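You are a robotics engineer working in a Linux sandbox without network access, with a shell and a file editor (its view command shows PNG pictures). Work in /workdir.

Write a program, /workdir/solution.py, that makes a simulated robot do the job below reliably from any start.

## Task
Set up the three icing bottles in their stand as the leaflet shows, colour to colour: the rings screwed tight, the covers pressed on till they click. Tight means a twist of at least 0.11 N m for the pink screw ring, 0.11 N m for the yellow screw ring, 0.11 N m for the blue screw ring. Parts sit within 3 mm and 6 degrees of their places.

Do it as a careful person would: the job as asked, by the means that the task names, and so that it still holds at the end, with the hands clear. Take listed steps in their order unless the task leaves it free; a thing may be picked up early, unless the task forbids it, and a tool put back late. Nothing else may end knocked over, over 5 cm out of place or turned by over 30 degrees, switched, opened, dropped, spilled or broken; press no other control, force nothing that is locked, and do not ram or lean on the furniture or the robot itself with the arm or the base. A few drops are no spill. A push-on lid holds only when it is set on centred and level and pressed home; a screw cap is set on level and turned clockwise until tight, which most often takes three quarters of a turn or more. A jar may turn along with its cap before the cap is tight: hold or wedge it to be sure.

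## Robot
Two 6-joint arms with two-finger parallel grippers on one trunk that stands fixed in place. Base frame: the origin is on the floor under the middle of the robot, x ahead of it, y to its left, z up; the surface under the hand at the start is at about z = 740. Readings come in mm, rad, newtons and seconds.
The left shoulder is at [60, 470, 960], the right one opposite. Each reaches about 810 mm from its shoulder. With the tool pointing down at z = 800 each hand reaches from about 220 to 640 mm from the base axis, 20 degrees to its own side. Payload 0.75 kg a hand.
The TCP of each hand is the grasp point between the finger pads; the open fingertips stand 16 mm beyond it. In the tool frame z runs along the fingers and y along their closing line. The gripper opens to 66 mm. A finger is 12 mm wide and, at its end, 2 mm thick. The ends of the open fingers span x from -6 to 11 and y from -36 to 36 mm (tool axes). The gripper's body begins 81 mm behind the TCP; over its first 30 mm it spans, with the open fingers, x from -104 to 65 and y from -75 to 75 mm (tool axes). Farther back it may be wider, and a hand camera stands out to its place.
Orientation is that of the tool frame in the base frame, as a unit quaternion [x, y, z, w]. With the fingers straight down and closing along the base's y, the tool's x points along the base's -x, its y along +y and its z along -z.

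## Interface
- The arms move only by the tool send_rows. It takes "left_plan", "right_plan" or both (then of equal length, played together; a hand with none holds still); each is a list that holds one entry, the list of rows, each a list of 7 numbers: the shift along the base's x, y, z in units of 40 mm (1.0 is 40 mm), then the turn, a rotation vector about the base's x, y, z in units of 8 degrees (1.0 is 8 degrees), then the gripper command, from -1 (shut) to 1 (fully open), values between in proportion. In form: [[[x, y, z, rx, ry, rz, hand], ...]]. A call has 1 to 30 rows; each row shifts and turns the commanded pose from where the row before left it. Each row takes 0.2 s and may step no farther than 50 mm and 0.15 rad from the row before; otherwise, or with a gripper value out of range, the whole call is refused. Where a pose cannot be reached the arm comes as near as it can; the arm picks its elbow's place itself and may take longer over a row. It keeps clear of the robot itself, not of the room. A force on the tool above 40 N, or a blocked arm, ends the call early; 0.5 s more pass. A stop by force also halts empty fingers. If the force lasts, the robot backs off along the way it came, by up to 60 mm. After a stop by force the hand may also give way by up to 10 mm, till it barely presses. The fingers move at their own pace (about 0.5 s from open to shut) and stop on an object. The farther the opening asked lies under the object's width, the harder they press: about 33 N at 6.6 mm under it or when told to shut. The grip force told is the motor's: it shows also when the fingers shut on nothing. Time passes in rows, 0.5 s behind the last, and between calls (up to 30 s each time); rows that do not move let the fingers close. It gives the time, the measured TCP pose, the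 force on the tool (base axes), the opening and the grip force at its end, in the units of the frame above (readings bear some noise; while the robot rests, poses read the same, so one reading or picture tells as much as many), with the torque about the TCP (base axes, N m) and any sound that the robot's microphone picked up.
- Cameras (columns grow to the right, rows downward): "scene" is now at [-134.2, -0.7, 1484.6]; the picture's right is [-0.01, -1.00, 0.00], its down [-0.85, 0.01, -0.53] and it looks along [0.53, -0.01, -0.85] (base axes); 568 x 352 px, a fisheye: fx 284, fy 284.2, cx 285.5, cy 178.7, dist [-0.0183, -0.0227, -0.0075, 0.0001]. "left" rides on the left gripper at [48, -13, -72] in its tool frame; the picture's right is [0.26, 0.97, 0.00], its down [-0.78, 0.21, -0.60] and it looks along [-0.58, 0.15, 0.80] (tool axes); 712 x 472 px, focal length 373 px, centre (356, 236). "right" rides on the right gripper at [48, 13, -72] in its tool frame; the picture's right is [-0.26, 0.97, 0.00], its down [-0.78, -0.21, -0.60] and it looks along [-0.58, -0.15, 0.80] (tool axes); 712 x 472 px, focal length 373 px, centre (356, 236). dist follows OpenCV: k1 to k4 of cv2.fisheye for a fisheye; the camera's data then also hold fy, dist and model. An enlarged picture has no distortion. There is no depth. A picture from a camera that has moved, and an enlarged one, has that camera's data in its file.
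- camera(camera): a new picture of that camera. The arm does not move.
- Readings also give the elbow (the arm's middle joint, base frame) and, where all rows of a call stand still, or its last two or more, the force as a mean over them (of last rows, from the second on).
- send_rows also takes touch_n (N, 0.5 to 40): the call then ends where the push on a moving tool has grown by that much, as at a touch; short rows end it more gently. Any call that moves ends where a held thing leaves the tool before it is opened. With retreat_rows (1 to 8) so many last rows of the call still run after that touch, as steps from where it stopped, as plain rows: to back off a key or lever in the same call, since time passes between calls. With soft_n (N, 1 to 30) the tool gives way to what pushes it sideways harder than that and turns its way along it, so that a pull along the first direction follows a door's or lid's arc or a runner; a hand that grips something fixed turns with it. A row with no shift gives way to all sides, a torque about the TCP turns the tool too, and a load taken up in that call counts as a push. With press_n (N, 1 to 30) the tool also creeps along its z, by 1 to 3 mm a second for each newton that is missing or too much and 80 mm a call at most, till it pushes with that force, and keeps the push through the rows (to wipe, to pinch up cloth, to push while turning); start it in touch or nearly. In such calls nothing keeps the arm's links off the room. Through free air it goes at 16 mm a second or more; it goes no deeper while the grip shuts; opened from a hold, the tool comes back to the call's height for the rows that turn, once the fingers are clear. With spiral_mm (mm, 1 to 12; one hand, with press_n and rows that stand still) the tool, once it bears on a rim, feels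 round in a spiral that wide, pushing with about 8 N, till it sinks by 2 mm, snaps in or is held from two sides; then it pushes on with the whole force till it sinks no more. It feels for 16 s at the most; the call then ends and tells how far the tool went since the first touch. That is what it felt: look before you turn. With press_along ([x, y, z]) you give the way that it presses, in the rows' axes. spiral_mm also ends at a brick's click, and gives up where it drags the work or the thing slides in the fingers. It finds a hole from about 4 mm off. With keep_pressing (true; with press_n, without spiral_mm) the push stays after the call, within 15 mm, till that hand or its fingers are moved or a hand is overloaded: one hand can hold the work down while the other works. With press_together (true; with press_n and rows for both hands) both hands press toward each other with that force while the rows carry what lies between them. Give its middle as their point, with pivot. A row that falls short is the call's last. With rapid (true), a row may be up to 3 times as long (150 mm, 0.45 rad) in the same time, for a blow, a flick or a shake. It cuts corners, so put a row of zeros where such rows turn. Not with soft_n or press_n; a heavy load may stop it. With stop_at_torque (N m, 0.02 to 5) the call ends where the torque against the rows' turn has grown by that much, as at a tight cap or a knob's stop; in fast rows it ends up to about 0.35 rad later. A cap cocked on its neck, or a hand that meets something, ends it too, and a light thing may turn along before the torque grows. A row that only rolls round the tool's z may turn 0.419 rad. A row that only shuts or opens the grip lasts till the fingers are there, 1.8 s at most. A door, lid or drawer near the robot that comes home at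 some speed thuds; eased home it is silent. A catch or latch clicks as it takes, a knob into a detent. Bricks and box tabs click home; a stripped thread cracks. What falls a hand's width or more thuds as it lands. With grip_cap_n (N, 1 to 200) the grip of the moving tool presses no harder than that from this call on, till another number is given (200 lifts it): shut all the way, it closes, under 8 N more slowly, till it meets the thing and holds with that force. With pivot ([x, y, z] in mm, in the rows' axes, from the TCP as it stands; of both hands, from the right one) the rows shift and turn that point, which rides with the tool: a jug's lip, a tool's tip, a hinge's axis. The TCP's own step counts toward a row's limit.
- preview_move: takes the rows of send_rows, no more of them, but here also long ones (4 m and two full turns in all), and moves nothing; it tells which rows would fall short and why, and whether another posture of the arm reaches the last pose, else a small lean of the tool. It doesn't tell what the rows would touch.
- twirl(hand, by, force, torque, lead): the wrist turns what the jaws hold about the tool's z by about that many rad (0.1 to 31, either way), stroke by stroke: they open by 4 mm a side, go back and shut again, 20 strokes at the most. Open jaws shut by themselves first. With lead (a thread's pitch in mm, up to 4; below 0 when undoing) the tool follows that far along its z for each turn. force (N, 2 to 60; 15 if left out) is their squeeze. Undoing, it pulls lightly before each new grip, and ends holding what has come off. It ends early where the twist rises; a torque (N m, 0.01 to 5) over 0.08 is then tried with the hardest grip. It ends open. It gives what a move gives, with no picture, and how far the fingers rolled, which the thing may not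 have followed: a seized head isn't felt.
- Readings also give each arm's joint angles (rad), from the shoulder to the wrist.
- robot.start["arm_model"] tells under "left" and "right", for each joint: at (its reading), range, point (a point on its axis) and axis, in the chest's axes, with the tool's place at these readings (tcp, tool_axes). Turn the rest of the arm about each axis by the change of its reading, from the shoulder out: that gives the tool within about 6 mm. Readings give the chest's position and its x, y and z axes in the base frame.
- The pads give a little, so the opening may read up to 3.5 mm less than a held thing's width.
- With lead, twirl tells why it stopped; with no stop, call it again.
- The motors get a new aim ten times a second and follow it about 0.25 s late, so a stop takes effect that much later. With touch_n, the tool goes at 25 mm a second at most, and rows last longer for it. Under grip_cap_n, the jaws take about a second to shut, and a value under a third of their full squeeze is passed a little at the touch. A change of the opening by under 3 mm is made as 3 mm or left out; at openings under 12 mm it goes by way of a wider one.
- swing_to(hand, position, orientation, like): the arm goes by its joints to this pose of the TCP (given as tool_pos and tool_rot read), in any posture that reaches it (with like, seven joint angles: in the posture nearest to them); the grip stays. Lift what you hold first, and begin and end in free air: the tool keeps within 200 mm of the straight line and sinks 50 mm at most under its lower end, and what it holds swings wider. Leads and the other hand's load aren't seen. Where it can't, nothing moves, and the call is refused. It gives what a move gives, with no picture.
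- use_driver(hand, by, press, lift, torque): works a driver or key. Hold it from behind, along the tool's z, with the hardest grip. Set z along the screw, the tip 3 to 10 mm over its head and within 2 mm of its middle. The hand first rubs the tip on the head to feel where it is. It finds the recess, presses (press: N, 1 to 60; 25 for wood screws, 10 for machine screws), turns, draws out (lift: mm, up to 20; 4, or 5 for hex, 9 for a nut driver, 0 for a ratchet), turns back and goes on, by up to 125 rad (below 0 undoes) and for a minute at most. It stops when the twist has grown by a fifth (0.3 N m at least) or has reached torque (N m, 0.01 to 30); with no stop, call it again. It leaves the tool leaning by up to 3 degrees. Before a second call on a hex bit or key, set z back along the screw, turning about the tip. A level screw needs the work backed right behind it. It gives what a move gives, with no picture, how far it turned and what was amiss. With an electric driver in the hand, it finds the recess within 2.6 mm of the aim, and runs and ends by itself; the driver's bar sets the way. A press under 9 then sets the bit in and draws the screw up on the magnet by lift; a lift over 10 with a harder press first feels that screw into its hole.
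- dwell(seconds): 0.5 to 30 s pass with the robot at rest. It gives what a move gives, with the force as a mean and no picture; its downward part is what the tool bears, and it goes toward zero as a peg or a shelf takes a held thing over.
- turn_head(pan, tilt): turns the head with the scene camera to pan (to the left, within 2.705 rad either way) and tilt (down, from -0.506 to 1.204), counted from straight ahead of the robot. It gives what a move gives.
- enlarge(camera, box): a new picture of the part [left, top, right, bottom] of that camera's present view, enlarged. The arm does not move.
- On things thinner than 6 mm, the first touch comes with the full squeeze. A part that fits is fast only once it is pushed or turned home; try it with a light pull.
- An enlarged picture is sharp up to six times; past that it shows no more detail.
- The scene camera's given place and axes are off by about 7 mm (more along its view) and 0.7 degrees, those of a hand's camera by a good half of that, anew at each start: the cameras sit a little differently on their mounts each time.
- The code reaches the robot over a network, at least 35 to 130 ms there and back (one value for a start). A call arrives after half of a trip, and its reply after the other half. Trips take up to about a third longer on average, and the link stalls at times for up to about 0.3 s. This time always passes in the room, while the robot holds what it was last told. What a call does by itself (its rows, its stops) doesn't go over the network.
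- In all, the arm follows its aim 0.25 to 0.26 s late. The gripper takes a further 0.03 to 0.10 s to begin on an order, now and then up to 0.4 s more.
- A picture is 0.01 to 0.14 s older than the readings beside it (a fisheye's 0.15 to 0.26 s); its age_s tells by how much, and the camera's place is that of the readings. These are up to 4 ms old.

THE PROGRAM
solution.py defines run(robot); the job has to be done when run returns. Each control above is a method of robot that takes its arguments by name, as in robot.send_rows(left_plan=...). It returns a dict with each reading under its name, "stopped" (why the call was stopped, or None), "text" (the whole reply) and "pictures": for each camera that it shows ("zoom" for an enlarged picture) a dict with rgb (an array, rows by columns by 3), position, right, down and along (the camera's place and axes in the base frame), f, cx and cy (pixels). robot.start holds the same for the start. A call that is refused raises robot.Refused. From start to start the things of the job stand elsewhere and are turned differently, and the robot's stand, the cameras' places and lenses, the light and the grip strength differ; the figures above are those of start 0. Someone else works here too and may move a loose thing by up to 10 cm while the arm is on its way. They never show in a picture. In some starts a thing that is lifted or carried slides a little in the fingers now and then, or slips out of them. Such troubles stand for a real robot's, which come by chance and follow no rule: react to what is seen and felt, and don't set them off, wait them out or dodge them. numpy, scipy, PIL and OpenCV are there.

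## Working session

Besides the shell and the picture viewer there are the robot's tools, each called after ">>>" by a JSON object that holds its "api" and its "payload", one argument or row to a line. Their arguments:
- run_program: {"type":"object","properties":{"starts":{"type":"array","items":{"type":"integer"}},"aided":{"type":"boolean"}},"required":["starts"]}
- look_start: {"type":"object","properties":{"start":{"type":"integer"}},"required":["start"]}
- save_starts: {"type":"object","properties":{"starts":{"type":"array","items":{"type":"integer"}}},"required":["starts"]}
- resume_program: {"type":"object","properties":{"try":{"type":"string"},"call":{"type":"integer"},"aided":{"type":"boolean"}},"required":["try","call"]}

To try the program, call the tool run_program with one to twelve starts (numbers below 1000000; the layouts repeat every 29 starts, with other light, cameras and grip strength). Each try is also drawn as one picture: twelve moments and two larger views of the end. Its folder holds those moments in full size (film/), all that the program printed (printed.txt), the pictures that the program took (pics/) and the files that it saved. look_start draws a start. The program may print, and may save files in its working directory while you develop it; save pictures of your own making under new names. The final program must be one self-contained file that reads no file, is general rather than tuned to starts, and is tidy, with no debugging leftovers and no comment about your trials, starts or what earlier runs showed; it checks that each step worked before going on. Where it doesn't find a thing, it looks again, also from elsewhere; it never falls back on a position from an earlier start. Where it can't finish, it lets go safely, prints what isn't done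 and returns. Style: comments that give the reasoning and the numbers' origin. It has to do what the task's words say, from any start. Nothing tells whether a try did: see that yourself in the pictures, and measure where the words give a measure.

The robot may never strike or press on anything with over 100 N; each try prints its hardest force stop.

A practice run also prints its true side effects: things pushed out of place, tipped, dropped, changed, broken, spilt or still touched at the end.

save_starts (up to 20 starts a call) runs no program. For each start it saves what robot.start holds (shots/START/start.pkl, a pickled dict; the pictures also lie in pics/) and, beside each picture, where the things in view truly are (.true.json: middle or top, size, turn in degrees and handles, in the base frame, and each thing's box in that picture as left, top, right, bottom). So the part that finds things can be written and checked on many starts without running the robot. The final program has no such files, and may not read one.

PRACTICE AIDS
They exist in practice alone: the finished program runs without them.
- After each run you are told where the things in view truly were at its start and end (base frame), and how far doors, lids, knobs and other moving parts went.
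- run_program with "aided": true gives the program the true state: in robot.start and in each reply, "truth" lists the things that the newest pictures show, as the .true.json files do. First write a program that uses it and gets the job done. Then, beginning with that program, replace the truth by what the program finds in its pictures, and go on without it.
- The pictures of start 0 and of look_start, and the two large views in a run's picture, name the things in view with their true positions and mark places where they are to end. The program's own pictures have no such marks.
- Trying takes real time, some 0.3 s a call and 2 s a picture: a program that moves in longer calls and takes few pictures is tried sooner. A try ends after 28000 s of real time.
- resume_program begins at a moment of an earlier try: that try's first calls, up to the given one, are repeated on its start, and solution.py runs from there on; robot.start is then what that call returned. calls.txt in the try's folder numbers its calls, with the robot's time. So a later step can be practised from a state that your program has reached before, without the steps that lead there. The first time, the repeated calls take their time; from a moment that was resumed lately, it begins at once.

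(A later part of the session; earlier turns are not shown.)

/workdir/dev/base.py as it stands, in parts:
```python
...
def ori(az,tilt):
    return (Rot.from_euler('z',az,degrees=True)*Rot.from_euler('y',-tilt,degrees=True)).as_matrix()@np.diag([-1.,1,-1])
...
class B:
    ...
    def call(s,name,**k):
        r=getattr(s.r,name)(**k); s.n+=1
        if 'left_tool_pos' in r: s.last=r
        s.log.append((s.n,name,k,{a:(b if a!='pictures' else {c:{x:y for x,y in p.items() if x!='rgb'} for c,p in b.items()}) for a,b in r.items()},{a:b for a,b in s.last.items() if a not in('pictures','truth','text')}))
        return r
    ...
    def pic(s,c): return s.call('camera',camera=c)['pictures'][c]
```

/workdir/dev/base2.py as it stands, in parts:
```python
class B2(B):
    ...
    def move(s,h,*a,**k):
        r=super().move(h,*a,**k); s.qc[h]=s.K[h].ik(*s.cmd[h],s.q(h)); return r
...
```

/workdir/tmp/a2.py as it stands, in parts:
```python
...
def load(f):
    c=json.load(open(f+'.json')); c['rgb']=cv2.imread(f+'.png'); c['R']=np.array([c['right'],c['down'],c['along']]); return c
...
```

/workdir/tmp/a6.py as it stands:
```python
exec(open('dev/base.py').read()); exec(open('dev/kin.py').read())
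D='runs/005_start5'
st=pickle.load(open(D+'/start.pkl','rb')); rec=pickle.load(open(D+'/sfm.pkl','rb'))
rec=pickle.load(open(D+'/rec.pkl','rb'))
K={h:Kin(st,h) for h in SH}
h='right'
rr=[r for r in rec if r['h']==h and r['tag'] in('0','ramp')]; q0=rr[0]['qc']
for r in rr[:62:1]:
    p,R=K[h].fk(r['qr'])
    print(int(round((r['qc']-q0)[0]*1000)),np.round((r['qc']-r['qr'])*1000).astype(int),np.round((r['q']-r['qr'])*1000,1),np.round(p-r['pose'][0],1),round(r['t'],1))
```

View /workdir/tmp/m.png

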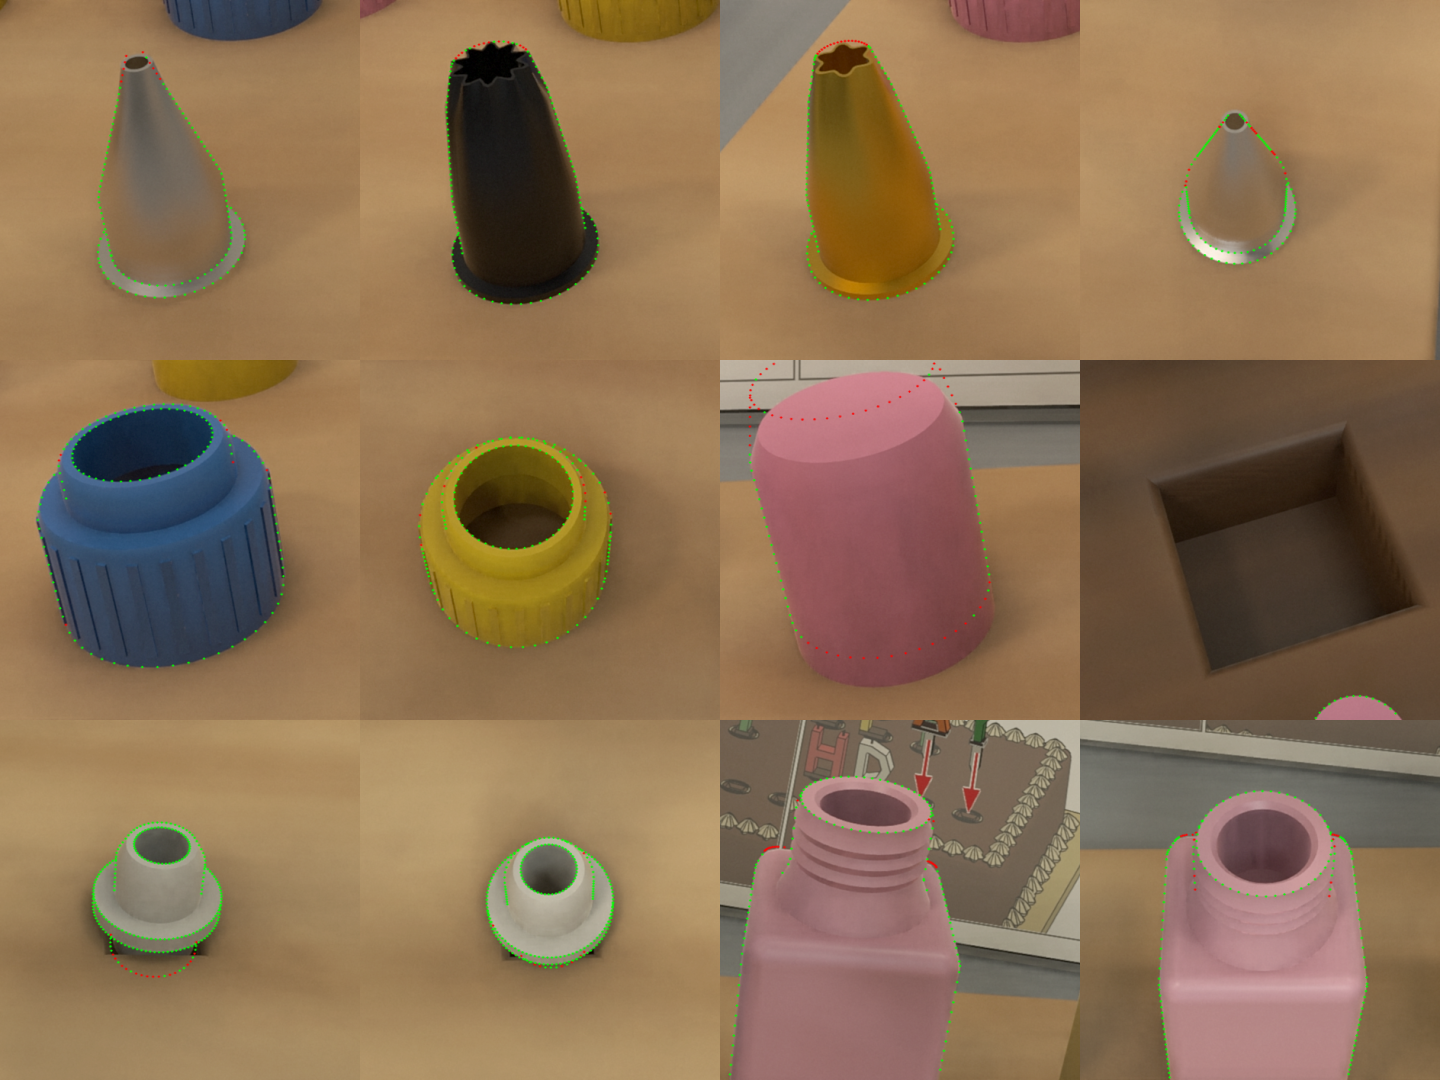

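```bash
cd /workdir && python3 tmp/a6.py | head -64; python3 - <<'E'
import pickle
r=pickle.load(open('runs/005_start5/rec.pkl','rb'))
x=[a for a in r if 'cam' in a][3]; print(x['qr'],x['pose'][0],x['cam'])
l=pickle.load(open('runs/008_start5/log.pkl','rb')); print(l[2][3]['text']); print({k:v for k,v in l[2][3].items() if k!='text'})
print(pickle.load(open('runs/008_start5/start.pkl','rb'))['arm_model']['left'])
E
```

```text
0 [  5  16 -26  -3  10   1] [ 0.1 -0.5  2.2  1.4 -0.2  0. ] [0.6 0.2 0.4] 5.2
0 [  5  16 -26  -3  10   1] [0.3 0.4 0.4 1.4 0.8 0.3] [ 0.5 -0.1  0.3] 6.1
4 [  4  12 -22   1  14   5] [-0.1  0.4 -0.1  0.2 -0.4  0.9] [-0.1 -0.1  0.2] 7.0
8 [  5   8 -18   1  14   6] [ 1.   0.5 -0.2 -1.3 -1.1 -0.8] [ 0.  -0.4  0.2] 7.8
12 [  2   4 -12   3  13   6] [-0.3  0.5  1.5  0.4 -1.  -0.3] [0.1 0.3 0.7] 8.6
16 [  2   0 -10   4  14  -2] [ 0.3  1.3  0.2 -0.5  0.4 -0.1] [0.2 0.1 0.7] 9.4
20 [  1  -4 -13   6  16  -3] [ 1.5  0.5  0.1 -0.8  1.1  0.5] [ 0.6 -0.1  0.3] 10.2
24 [  1  -8 -11   3  15  -1] [-0.8  1.2 -1.1  0.2  1.5 -0.5] [-0.2  0.3  0.3] 11.0
28 [  4 -12  -9   0  15   1] [-0.5 -0.6  2.   1.7 -1.8 -2.2] [0.2 0.1 0.3] 11.9
32 [  2 -16 -17   2  17   4] [-0.   0.6 -1.3 -0.6 -1.   1.3] [-0.4 -0.4 -0.1] 12.8
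36 [  5 -20 -15   3  16   6] [ 1.5 -0.4  1.3 -0.1 -2.   0.7] [ 0.5 -0.5  0.2] 13.6
40 [  2 -21 -16   7  18   5] [-0.1  0.6 -1.9  1.   0.3  0.8] [-0.2 -0.5 -0.2] 14.4
44 [  2 -25 -12   6  10  -3] [ 0.  -0.6 -0.8  0.8  0.3 -0.8] [-0.  -0.3 -0.5] 15.2
48 [  4 -25 -10   3  12   1] [ 0.3 -1.5  1.8  0.2 -3.5 -0.7] [-0.  -0.3 -0.2] 16.0
44 [  0 -21 -14  -1   7  -3] [ 0.1 -0.5 -0.1  1.1  0.7 -1. ] [ 0.2 -0.1 -0.3] 16.8
40 [ -2 -17 -18  -2   8   1] [-0.7 -0.5 -0.9  0.2 -0.9 -0.5] [-0.5 -0.2 -0.5] 17.8
36 [ -1 -11 -20  -4   4   3] [-1.2  0.3  1.3  2.3 -2.5  0. ] [-0.2  0.   0.5] 18.6
32 [ -3  -7 -22   2   9   0] [-0.2  0.8  0.4 -0.   0.2 -0.3] [0.1 0.3 0.5] 19.4
28 [ -3  -3 -17  -2   5  -4] [-0.1 -0.3  1.2 -0.2 -0.5 -1.6] [0.1 0.2 0.2] 20.2
24 [ -2   1 -16  -2   1  -4] [ 1.2  0.5  0.7 -0.2 -0.5  0.1] [ 0.5 -0.2  0.5] 21.0
20 [ -3   5 -18  -3   2  -7] [-0.7  1.1 -0.7 -0.6 -0.3 -2.8] [-0.5  0.2  0.4] 21.9
16 [ -3   9 -19  -3   7   0] [ 0.4  1.1 -0.5 -0.8 -0.4  0.4] [-0.1 -0.1  0.4] 22.7
12 [ -2  13 -21  -5   4   3] [-0.9  0.7  0.4  1.5 -0.6 -0.9] [-0.1  0.1  0.5] 23.5
8 [ -4  11 -18  -1   0  -1] [-0.7 -0.9  0.8  1.1 -2.5 -1.9] [-0.3 -0.2 -0.2] 24.2
4 [ -1  12 -20  -5   5   2] [-0.1  1.  -1.9  0.3  2.  -1.1] [-0.1 -0.1 -0. ] 25.0
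0 [ -2  14 -21   0   6   0] [ 0.1  0.3 -0.6  1.5  0.3 -1.2] [ 0.2 -0.3  0. ] 25.9
-4 [ -2  15 -25  -4  11  -1] [ 0.3 -0.7 -0.   1.3 -0.4 -2. ] [ 0.2 -0.4 -0.4] 26.8
-8 [ -1  15 -24  -8   9   0] [-0.7  0.9 -0.   1.4  0.9 -2.9] [0.1 0.2 0.5] 27.6
-12 [ -1  14 -22  -5   7  -2] [ 0.9  0.1 -0.2  0.1  0.6 -0.6] [ 0.4 -0.2 -0. ] 28.4
-16 [  0   9 -16  -9   3  -1] [ 0.4 -0.6  0.2 -1.1  0.2 -0.6] [ 0.   0.  -0.3] 29.2
-20 [ -2  13 -20  -6   2   4] [-0.3 -0.1  0.5 -1.1 -0.4 -0.1] [-0.2  0.3  0.1] 30.0
-24 [ -3  12 -19  -1   0   2] [-0.8  0.4 -1.4  0.3  2.9 -1.5] [-0.2  0.4 -0.2] 30.8
-28 [  0  13 -21  -5   1   5] [-0.1  0.5 -0.9  0.4 -1.1  1.3] [-0.3 -0.3  0. ] 31.6
-32 [ -1  13 -20  -6   4   4] [-1.2  1.2 -0.8 -0.   1.1 -0.6] [-0.4  0.5  0.4] 32.5
-36 [ -1  12 -18  -6   2   0] [-0.4 -0.9  1.3  0.5 -1.  -0.5] [ 0.   0.1 -0.1] 33.2
-40 [ -3  14 -21  -3   3  -2] [-0.2  0.9 -2.1 -0.7 -0.   0.7] [-0.5 -0.3 -0.2] 34.0
-44 [ -2  13 -20   0   4  -4] [ 0.2  0.6 -0.7  1.1 -0.3  1.9] [ 0.1 -0.3  0.1] 34.8
-48 [ -3  12 -18  -4   0  -5] [-0.4 -0.4  1.2  0.1 -1.9  1.7] [-0.2  0.1  0.1] 35.6
-44 [  1   8 -13   0   6  -1] [-0.5  0.7  0.6  0.1  0.6  1.6] [0.1 0.4 0.5] 36.5
-40 [  4   4 -16   2  12   2] [ 0.   0.7  0.4  0.3 -0.9  1.6] [ 0.1 -0.   0.5] 37.3
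-36 [  2   0 -13   4  16   0] [-0.8  0.   1.7  1.1 -1.7 -2.2] [-0.   0.3  0.5] 38.1
-32 [ 6 -4 -9 -4 14  6] [ 0.1  1.7 -0.3 -0.3  0.6  1.1] [0.1 0.2 0.8] 38.9
-28 [  5  -8 -12   0  17   7] [ 0.2  1.6 -1.2 -0.6  0.9  1. ] [-0.  -0.   0.5] 39.7
-24 [  4 -12 -17   0  19   5] [ 0.3  0.1  2.  -0.7 -2.1 -0.7] [0.2 0.1 0.6] 40.5
-20 [  5 -16 -16   1  21   9] [ 0.7  1.3  0.3 -0.8  1.2 -0.9] [0.4 0.2 0.7] 41.4
-16 [  5 -20 -14   0  15   3] [-0.4 -1.3  3.5  2.  -4.1 -0.6] [ 0.2 -0.   0.3] 42.2
-12 [  4 -24 -15   2  19   2] [ 1.2 -0.2  0.5  0.   0.  -0.9] [ 0.6 -0.3  0. ] 43.0
-8 [  4 -27 -11   1  16   4] [ 0.5 -0.6  2.3 -0.1 -0.7 -1.5] [0.5 0.2 0.3] 43.8
-4 [  3 -27  -9   1  15   4] [ 0.1  0.7  0.2 -1.6  0.5  0.1] [-0.   0.3  0.4] 44.6
0 [  2 -26 -10   3  15   5] [-0.1  0.3 -1.2 -1.1  1.6 -0.9] [-0.2  0.1 -0.2] 45.4
4 [  2 -25 -13   4  19  -3] [ 0.5 -2.   1.2 -0.9 -0.  -1.2] [ 0.2  0.1 -0.7] 46.3
8 [  3 -27  -9   3   7   1] [-0.2  0.1  1.8  0.5 -1.3 -1.1] [0.2 0.2 0.5] 47.1
12 [  2 -27  -7   7  11  -1] [ 0.4 -0.1  0.4 -0.5  0.6  0.8] [0.2 0.1 0. ] 47.9
16 [  4 -24 -12   0  15   3] [-0.7  1.   0.2  0.4 -0.5 -0. ] [-0.2  0.2  0.5] 48.6
20 [  3 -23 -13   3  16   2] [ 0.5  1.8 -1.2 -0.8 -0.1  1.3] [-0.1 -0.3  0.5] 49.4
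24 [  1 -22 -13   5  18   1] [ 0.4  1.4 -1.  -1.3  0.5  1.7] [-0.1 -0.   0.4] 50.2
28 [  2 -26  -9   5  12   5] [-0.9 -0.3  0.2  0.6  1.9  1. ] [ 0.   0.5 -0.1] 51.1
32 [  4 -23 -12   1  14   5] [ 0.1 -1.   1.3  2.1 -2.1 -0.8] [ 0.3 -0.4 -0.1] 51.9
36 [  1 -22 -13   5  18   4] [ 0.5  0.8 -0.3 -0.9 -0.2  2.6] [ 0.  -0.1  0.3] 52.7
40 [  3 -26 -11   3  11   0] [-0.1 -1.   0.4 -0.7 -1.3 -0. ] [-0.3 -0.1 -0.4] 53.5
44 [  2 -23 -12   7  14  -3] [ 0.3  0.1 -1.4 -0.4  0.2 -1.7] [-0.2 -0.3 -0.3] 54.3
48 [  4 -25 -10  -1  11   1] [-0.4 -0.6 -0.5 -1.3  0.   0.4] [-0.5  0.1 -0.4] 55.1
[0.915 0.555 1.388 0.045 1.271 0.394] [342.2 -88.9 875.7] {'position': array([299.1, -99.8, 951.8]), 'right': array([-0.2436,  0.9698, -0.0098]), 'down': array([0.8212, 0.2116, 0.5299]), 'along': array([ 0.5161,  0.1211, -0.848 ]), 'f': 372.8, 'cx': 356.0, 'cy': 236.0, 'age_s': 0.031}
clock: 7.7
left_tool_pos: [587.4, 124.8, 780.6]
left_tool_rot: [0.257, 0.954, -0.048, 0.15]
left_force: [0.8, -1.4, 2.3]
left_moment: [0.11, 0.12, -0.02]
left_opening: 0.0
left_grip_force: 22.8
left_joint angles: [0.579, 1.005, 0.0, 0.908, -0.002, 0.913, 0.054]
left_elbow: [299.0, 313.8, 1071.0]
right_tool_pos: [349.3, -350.2, 947.4]
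right_tool_rot: [-0.174, 0.985, -0.001, -0.008]
right_force: [2.9, 2.1, 0.9]
right_moment: [-0.08, 0.07, 0.01]
right_opening: 66.0
right_grip_force: 0.2
right_joint angles: [0.391, -0.065, 0.0, 2.033, 0.002, 1.19, 0.04]
right_elbow: [97.1, -455.2, 1262.9]
left joints allow a turn about the tool's z of: [2.967, -2.967]
chest position: [-0.0, 0.0, 960.0]
chest axes: [[1.0, 0.0, 0.0], [0.0, 1.0, 0.0], [0.0, 0.0, 1.0]]
head pan, tilt: [0.503, 1.004]
{'stopped': None, 'clock': 7.7, 'left_tool_pos': [587.4, 124.8, 780.6], 'left_tool_rot': [0.257, 0.954, -0.048, 0.15], 'left_force': [0.8, -1.4, 2.3], 'left_moment': [0.11, 0.12, -0.02], 'left_opening': 0.0, 'left_grip_force': 22.8, 'left_joint angles': [0.579, 1.005, 0.0, 0.908, -0.002, 0.913, 0.054], 'left_elbow': [299.0, 313.8, 1071.0], 'right_tool_pos': [349.3, -350.2, 947.4], 'right_tool_rot': [-0.174, 0.985, -0.001, -0.008], 'right_force': [2.9, 2.1, 0.9], 'right_moment': [-0.08, 0.07, 0.01], 'right_opening': 66.0, 'right_grip_force': 0.2, 'right_joint angles': [0.391, -0.065, 0.0, 2.033, 0.002, 1.19, 0.04], 'right_elbow': [97.1, -455.2, 1262.9], "left joints allow a turn about the tool's z of": [2.967, -2.967], 'chest position': [-0.0, 0.0, 960.0], 'chest axes': [[1.0, 0.0, 0.0], [0.0, 1.0, 0.0], [0.0, 0.0, 1.0]], 'head pan, tilt': [0.503, 1.004], 'truth': [{'name': 'bottle stand', 'centre': [501.0, 119.0, 760.0], 'size': [250.0, 110.0, 40.0], 'yaw': -88.0, 'tilt': 0, 'foot_top_z': [740.0, 780.0]}, {'name': 'pink icing bottle', 'centre': [633.0, 426.0, 795.0], 'size': [36.0, 36.0, 82.0], 'yaw': -81.0, 'tilt': 0, 'foot_top_z': [754.0, 836.0]}, {'name': 'silver nozzle', 'centre': [473.0, -243.0, 771.0], 'size': [22.0, 22.0, 34.0], 'yaw': -90.0, 'tilt': 0, 'foot_top_z': [754.0, 788.0]}, {'name': 'yellow icing bottle', 'centre':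 [643.0, 357.0, 795.0], 'size': [36.0, 36.0, 82.0], 'yaw': -81.0, 'tilt': 0, 'foot_top_z': [754.0, 836.0]}, {'name': 'gold nozzle', 'centre': [473.0, -103.0, 771.0], 'size': [22.0, 22.0, 34.0], 'yaw': -90.0, 'tilt': 0, 'foot_top_z': [754.0, 788.0]}, {'name': 'blue icing bottle', 'centre': [622.0, 495.0, 795.0], 'size': [36.0, 36.0, 82.0], 'yaw': -81.0, 'tilt': 0, 'foot_top_z': [754.0, 836.0]}, {'name': 'black nozzle', 'centre': [473.0, -173.0, 771.0], 'size': [22.0, 22.0, 34.0], 'yaw': -90.0, 'tilt': 0, 'foot_top_z': [754.0, 788.0]}, {'name': 'pink screw ring', 'centre': [548.0, -103.0, 767.0], 'size': [33.0, 33.0, 26.0], 'yaw': 90.0, 'tilt': 0, 'foot_top_z': [754.0, 779.0]}, {'name': 'pink nozzle cover', 'centre': [623.0, -173.0, 772.0], 'size': [30.0, 30.0, 36.0], 'yaw': 90.0, 'tilt': 0, 'foot_top_z': [754.0, 790.0]}, {'name': 'yellow screw ring', 'centre': [548.0, -173.0, 767.0], 'size': [33.0, 33.0, 26.0], 'yaw': 90.0, 'tilt': 0, 'foot_top_z': [754.0, 779.0]}, {'name': 'yellow nozzle cover', 'centre': [623.0, -243.0, 772.0], 'size': [30.0, 30.0, 36.0], 'yaw': 90.0, 'tilt': 0, 'foot_top_z': [754.0, 790.0]}, {'name': 'blue screw ring', 'centre': [548.0, -243.0, 767.0], 'size': [33.0, 33.0, 26.0], 'yaw': 90.0, 'tilt': 0, 'foot_top_z': [754.0, 779.0]}, {'name': 'blue nozzle cover', 'centre': [623.0, -103.0, 772.0], 'size': [30.0, 30.0, 36.0], 'yaw': 90.0, 'tilt': 0, 'foot_top_z': [754.0, 790.0]}, {'name': 'bottle board', 'centre': [578.0, 418.0, 747.0], 'size': [220.0, 240.0, 14.0], 'yaw': -81.0, 'tilt': 0, 'foot_top_z': [740.0, 754.0]}, {'name': 'nozzle board', 'centre': [548.0, -173.0, 747.0], 'size': [220.0, 240.0, 14.0], 'yaw': -90.0, 'tilt': 0, 'foot_top_z': [740.0, 754.0]}, {'name': 'candle leaflet', 'centre': [837.0, 357.0, 873.0], 'size': [420.0, 193.0, 265.0], 'yaw':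 -90.0, 'tilt': 0, 'foot_top_z': [740.0, 1005.0]}], 'pictures': {}}
{'at': [0.92572, 0.39549, 0.0, 1.23273, 0.00087, 1.52943, 0.92398], 'range': [[-3.05433, 3.05433], [-1.81514, 1.22173], [0.0, 0.0], [0.03491, 3.10669], [-3.05433, 3.05433], [-1.8326, 2.19911], [-3.05433, 3.05433]], 'point': [[60.0, 470.0, -48.0], [60.0, 470.0, 0.0], [60.0, 470.0, 0.0], [162.5, 333.7, 253.9], [282.6, 174.2, 242.5], [342.6, 94.4, 236.7], [341.5, 95.7, 132.0]], 'axis': [[0.0, 0.0, -1.0], [0.799, 0.6013, 0.0], [0.0, 0.0, 0.0], [0.799, 0.6013, 0.0], [-0.6003, 0.7977, 0.0573], [0.799, 0.6013, -0.0008], [0.0103, -0.0123, 0.9999]], 'slides': [False, False, False, False, False, False, False], 'tcp': [340.6, 96.9, 37.0], 'tool_axes': [[-1.0, 0.0008, 0.0095], [0.0009, 0.9999, 0.0123], [-0.0095, 0.0123, -0.9999]]}
```

```bash
cd /workdir && cat > dev/e6.py <<'E'
def run(robot):
    b=B2(robot)
    for h,s in(('left',1),('right',-1)):
        b.move(h,[300,s*400,1050],ori(0,0)); b.move(h,[250,s*700,1050],ori(s*50,0))
    b.call('turn_head',pan=0,tilt=0.85)
    out={'scene':b.pic('scene'),'z':[],'truth':b.last.get('truth')}
    for x in range(120,370,72):
        for y in(100,172):
            r=b.call('enlarge',camera='scene',box=[x,y,x+78,y+78]); out['z'].append(r['pictures']['zoom'])
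    out['truth']=r.get('truth')
    pickle.dump(out,open('survey.pkl','wb'))
E
cat dev/base.py dev/kin.py dev/base2.py dev/e6.py > solution.py
```

```text
(no output)
```

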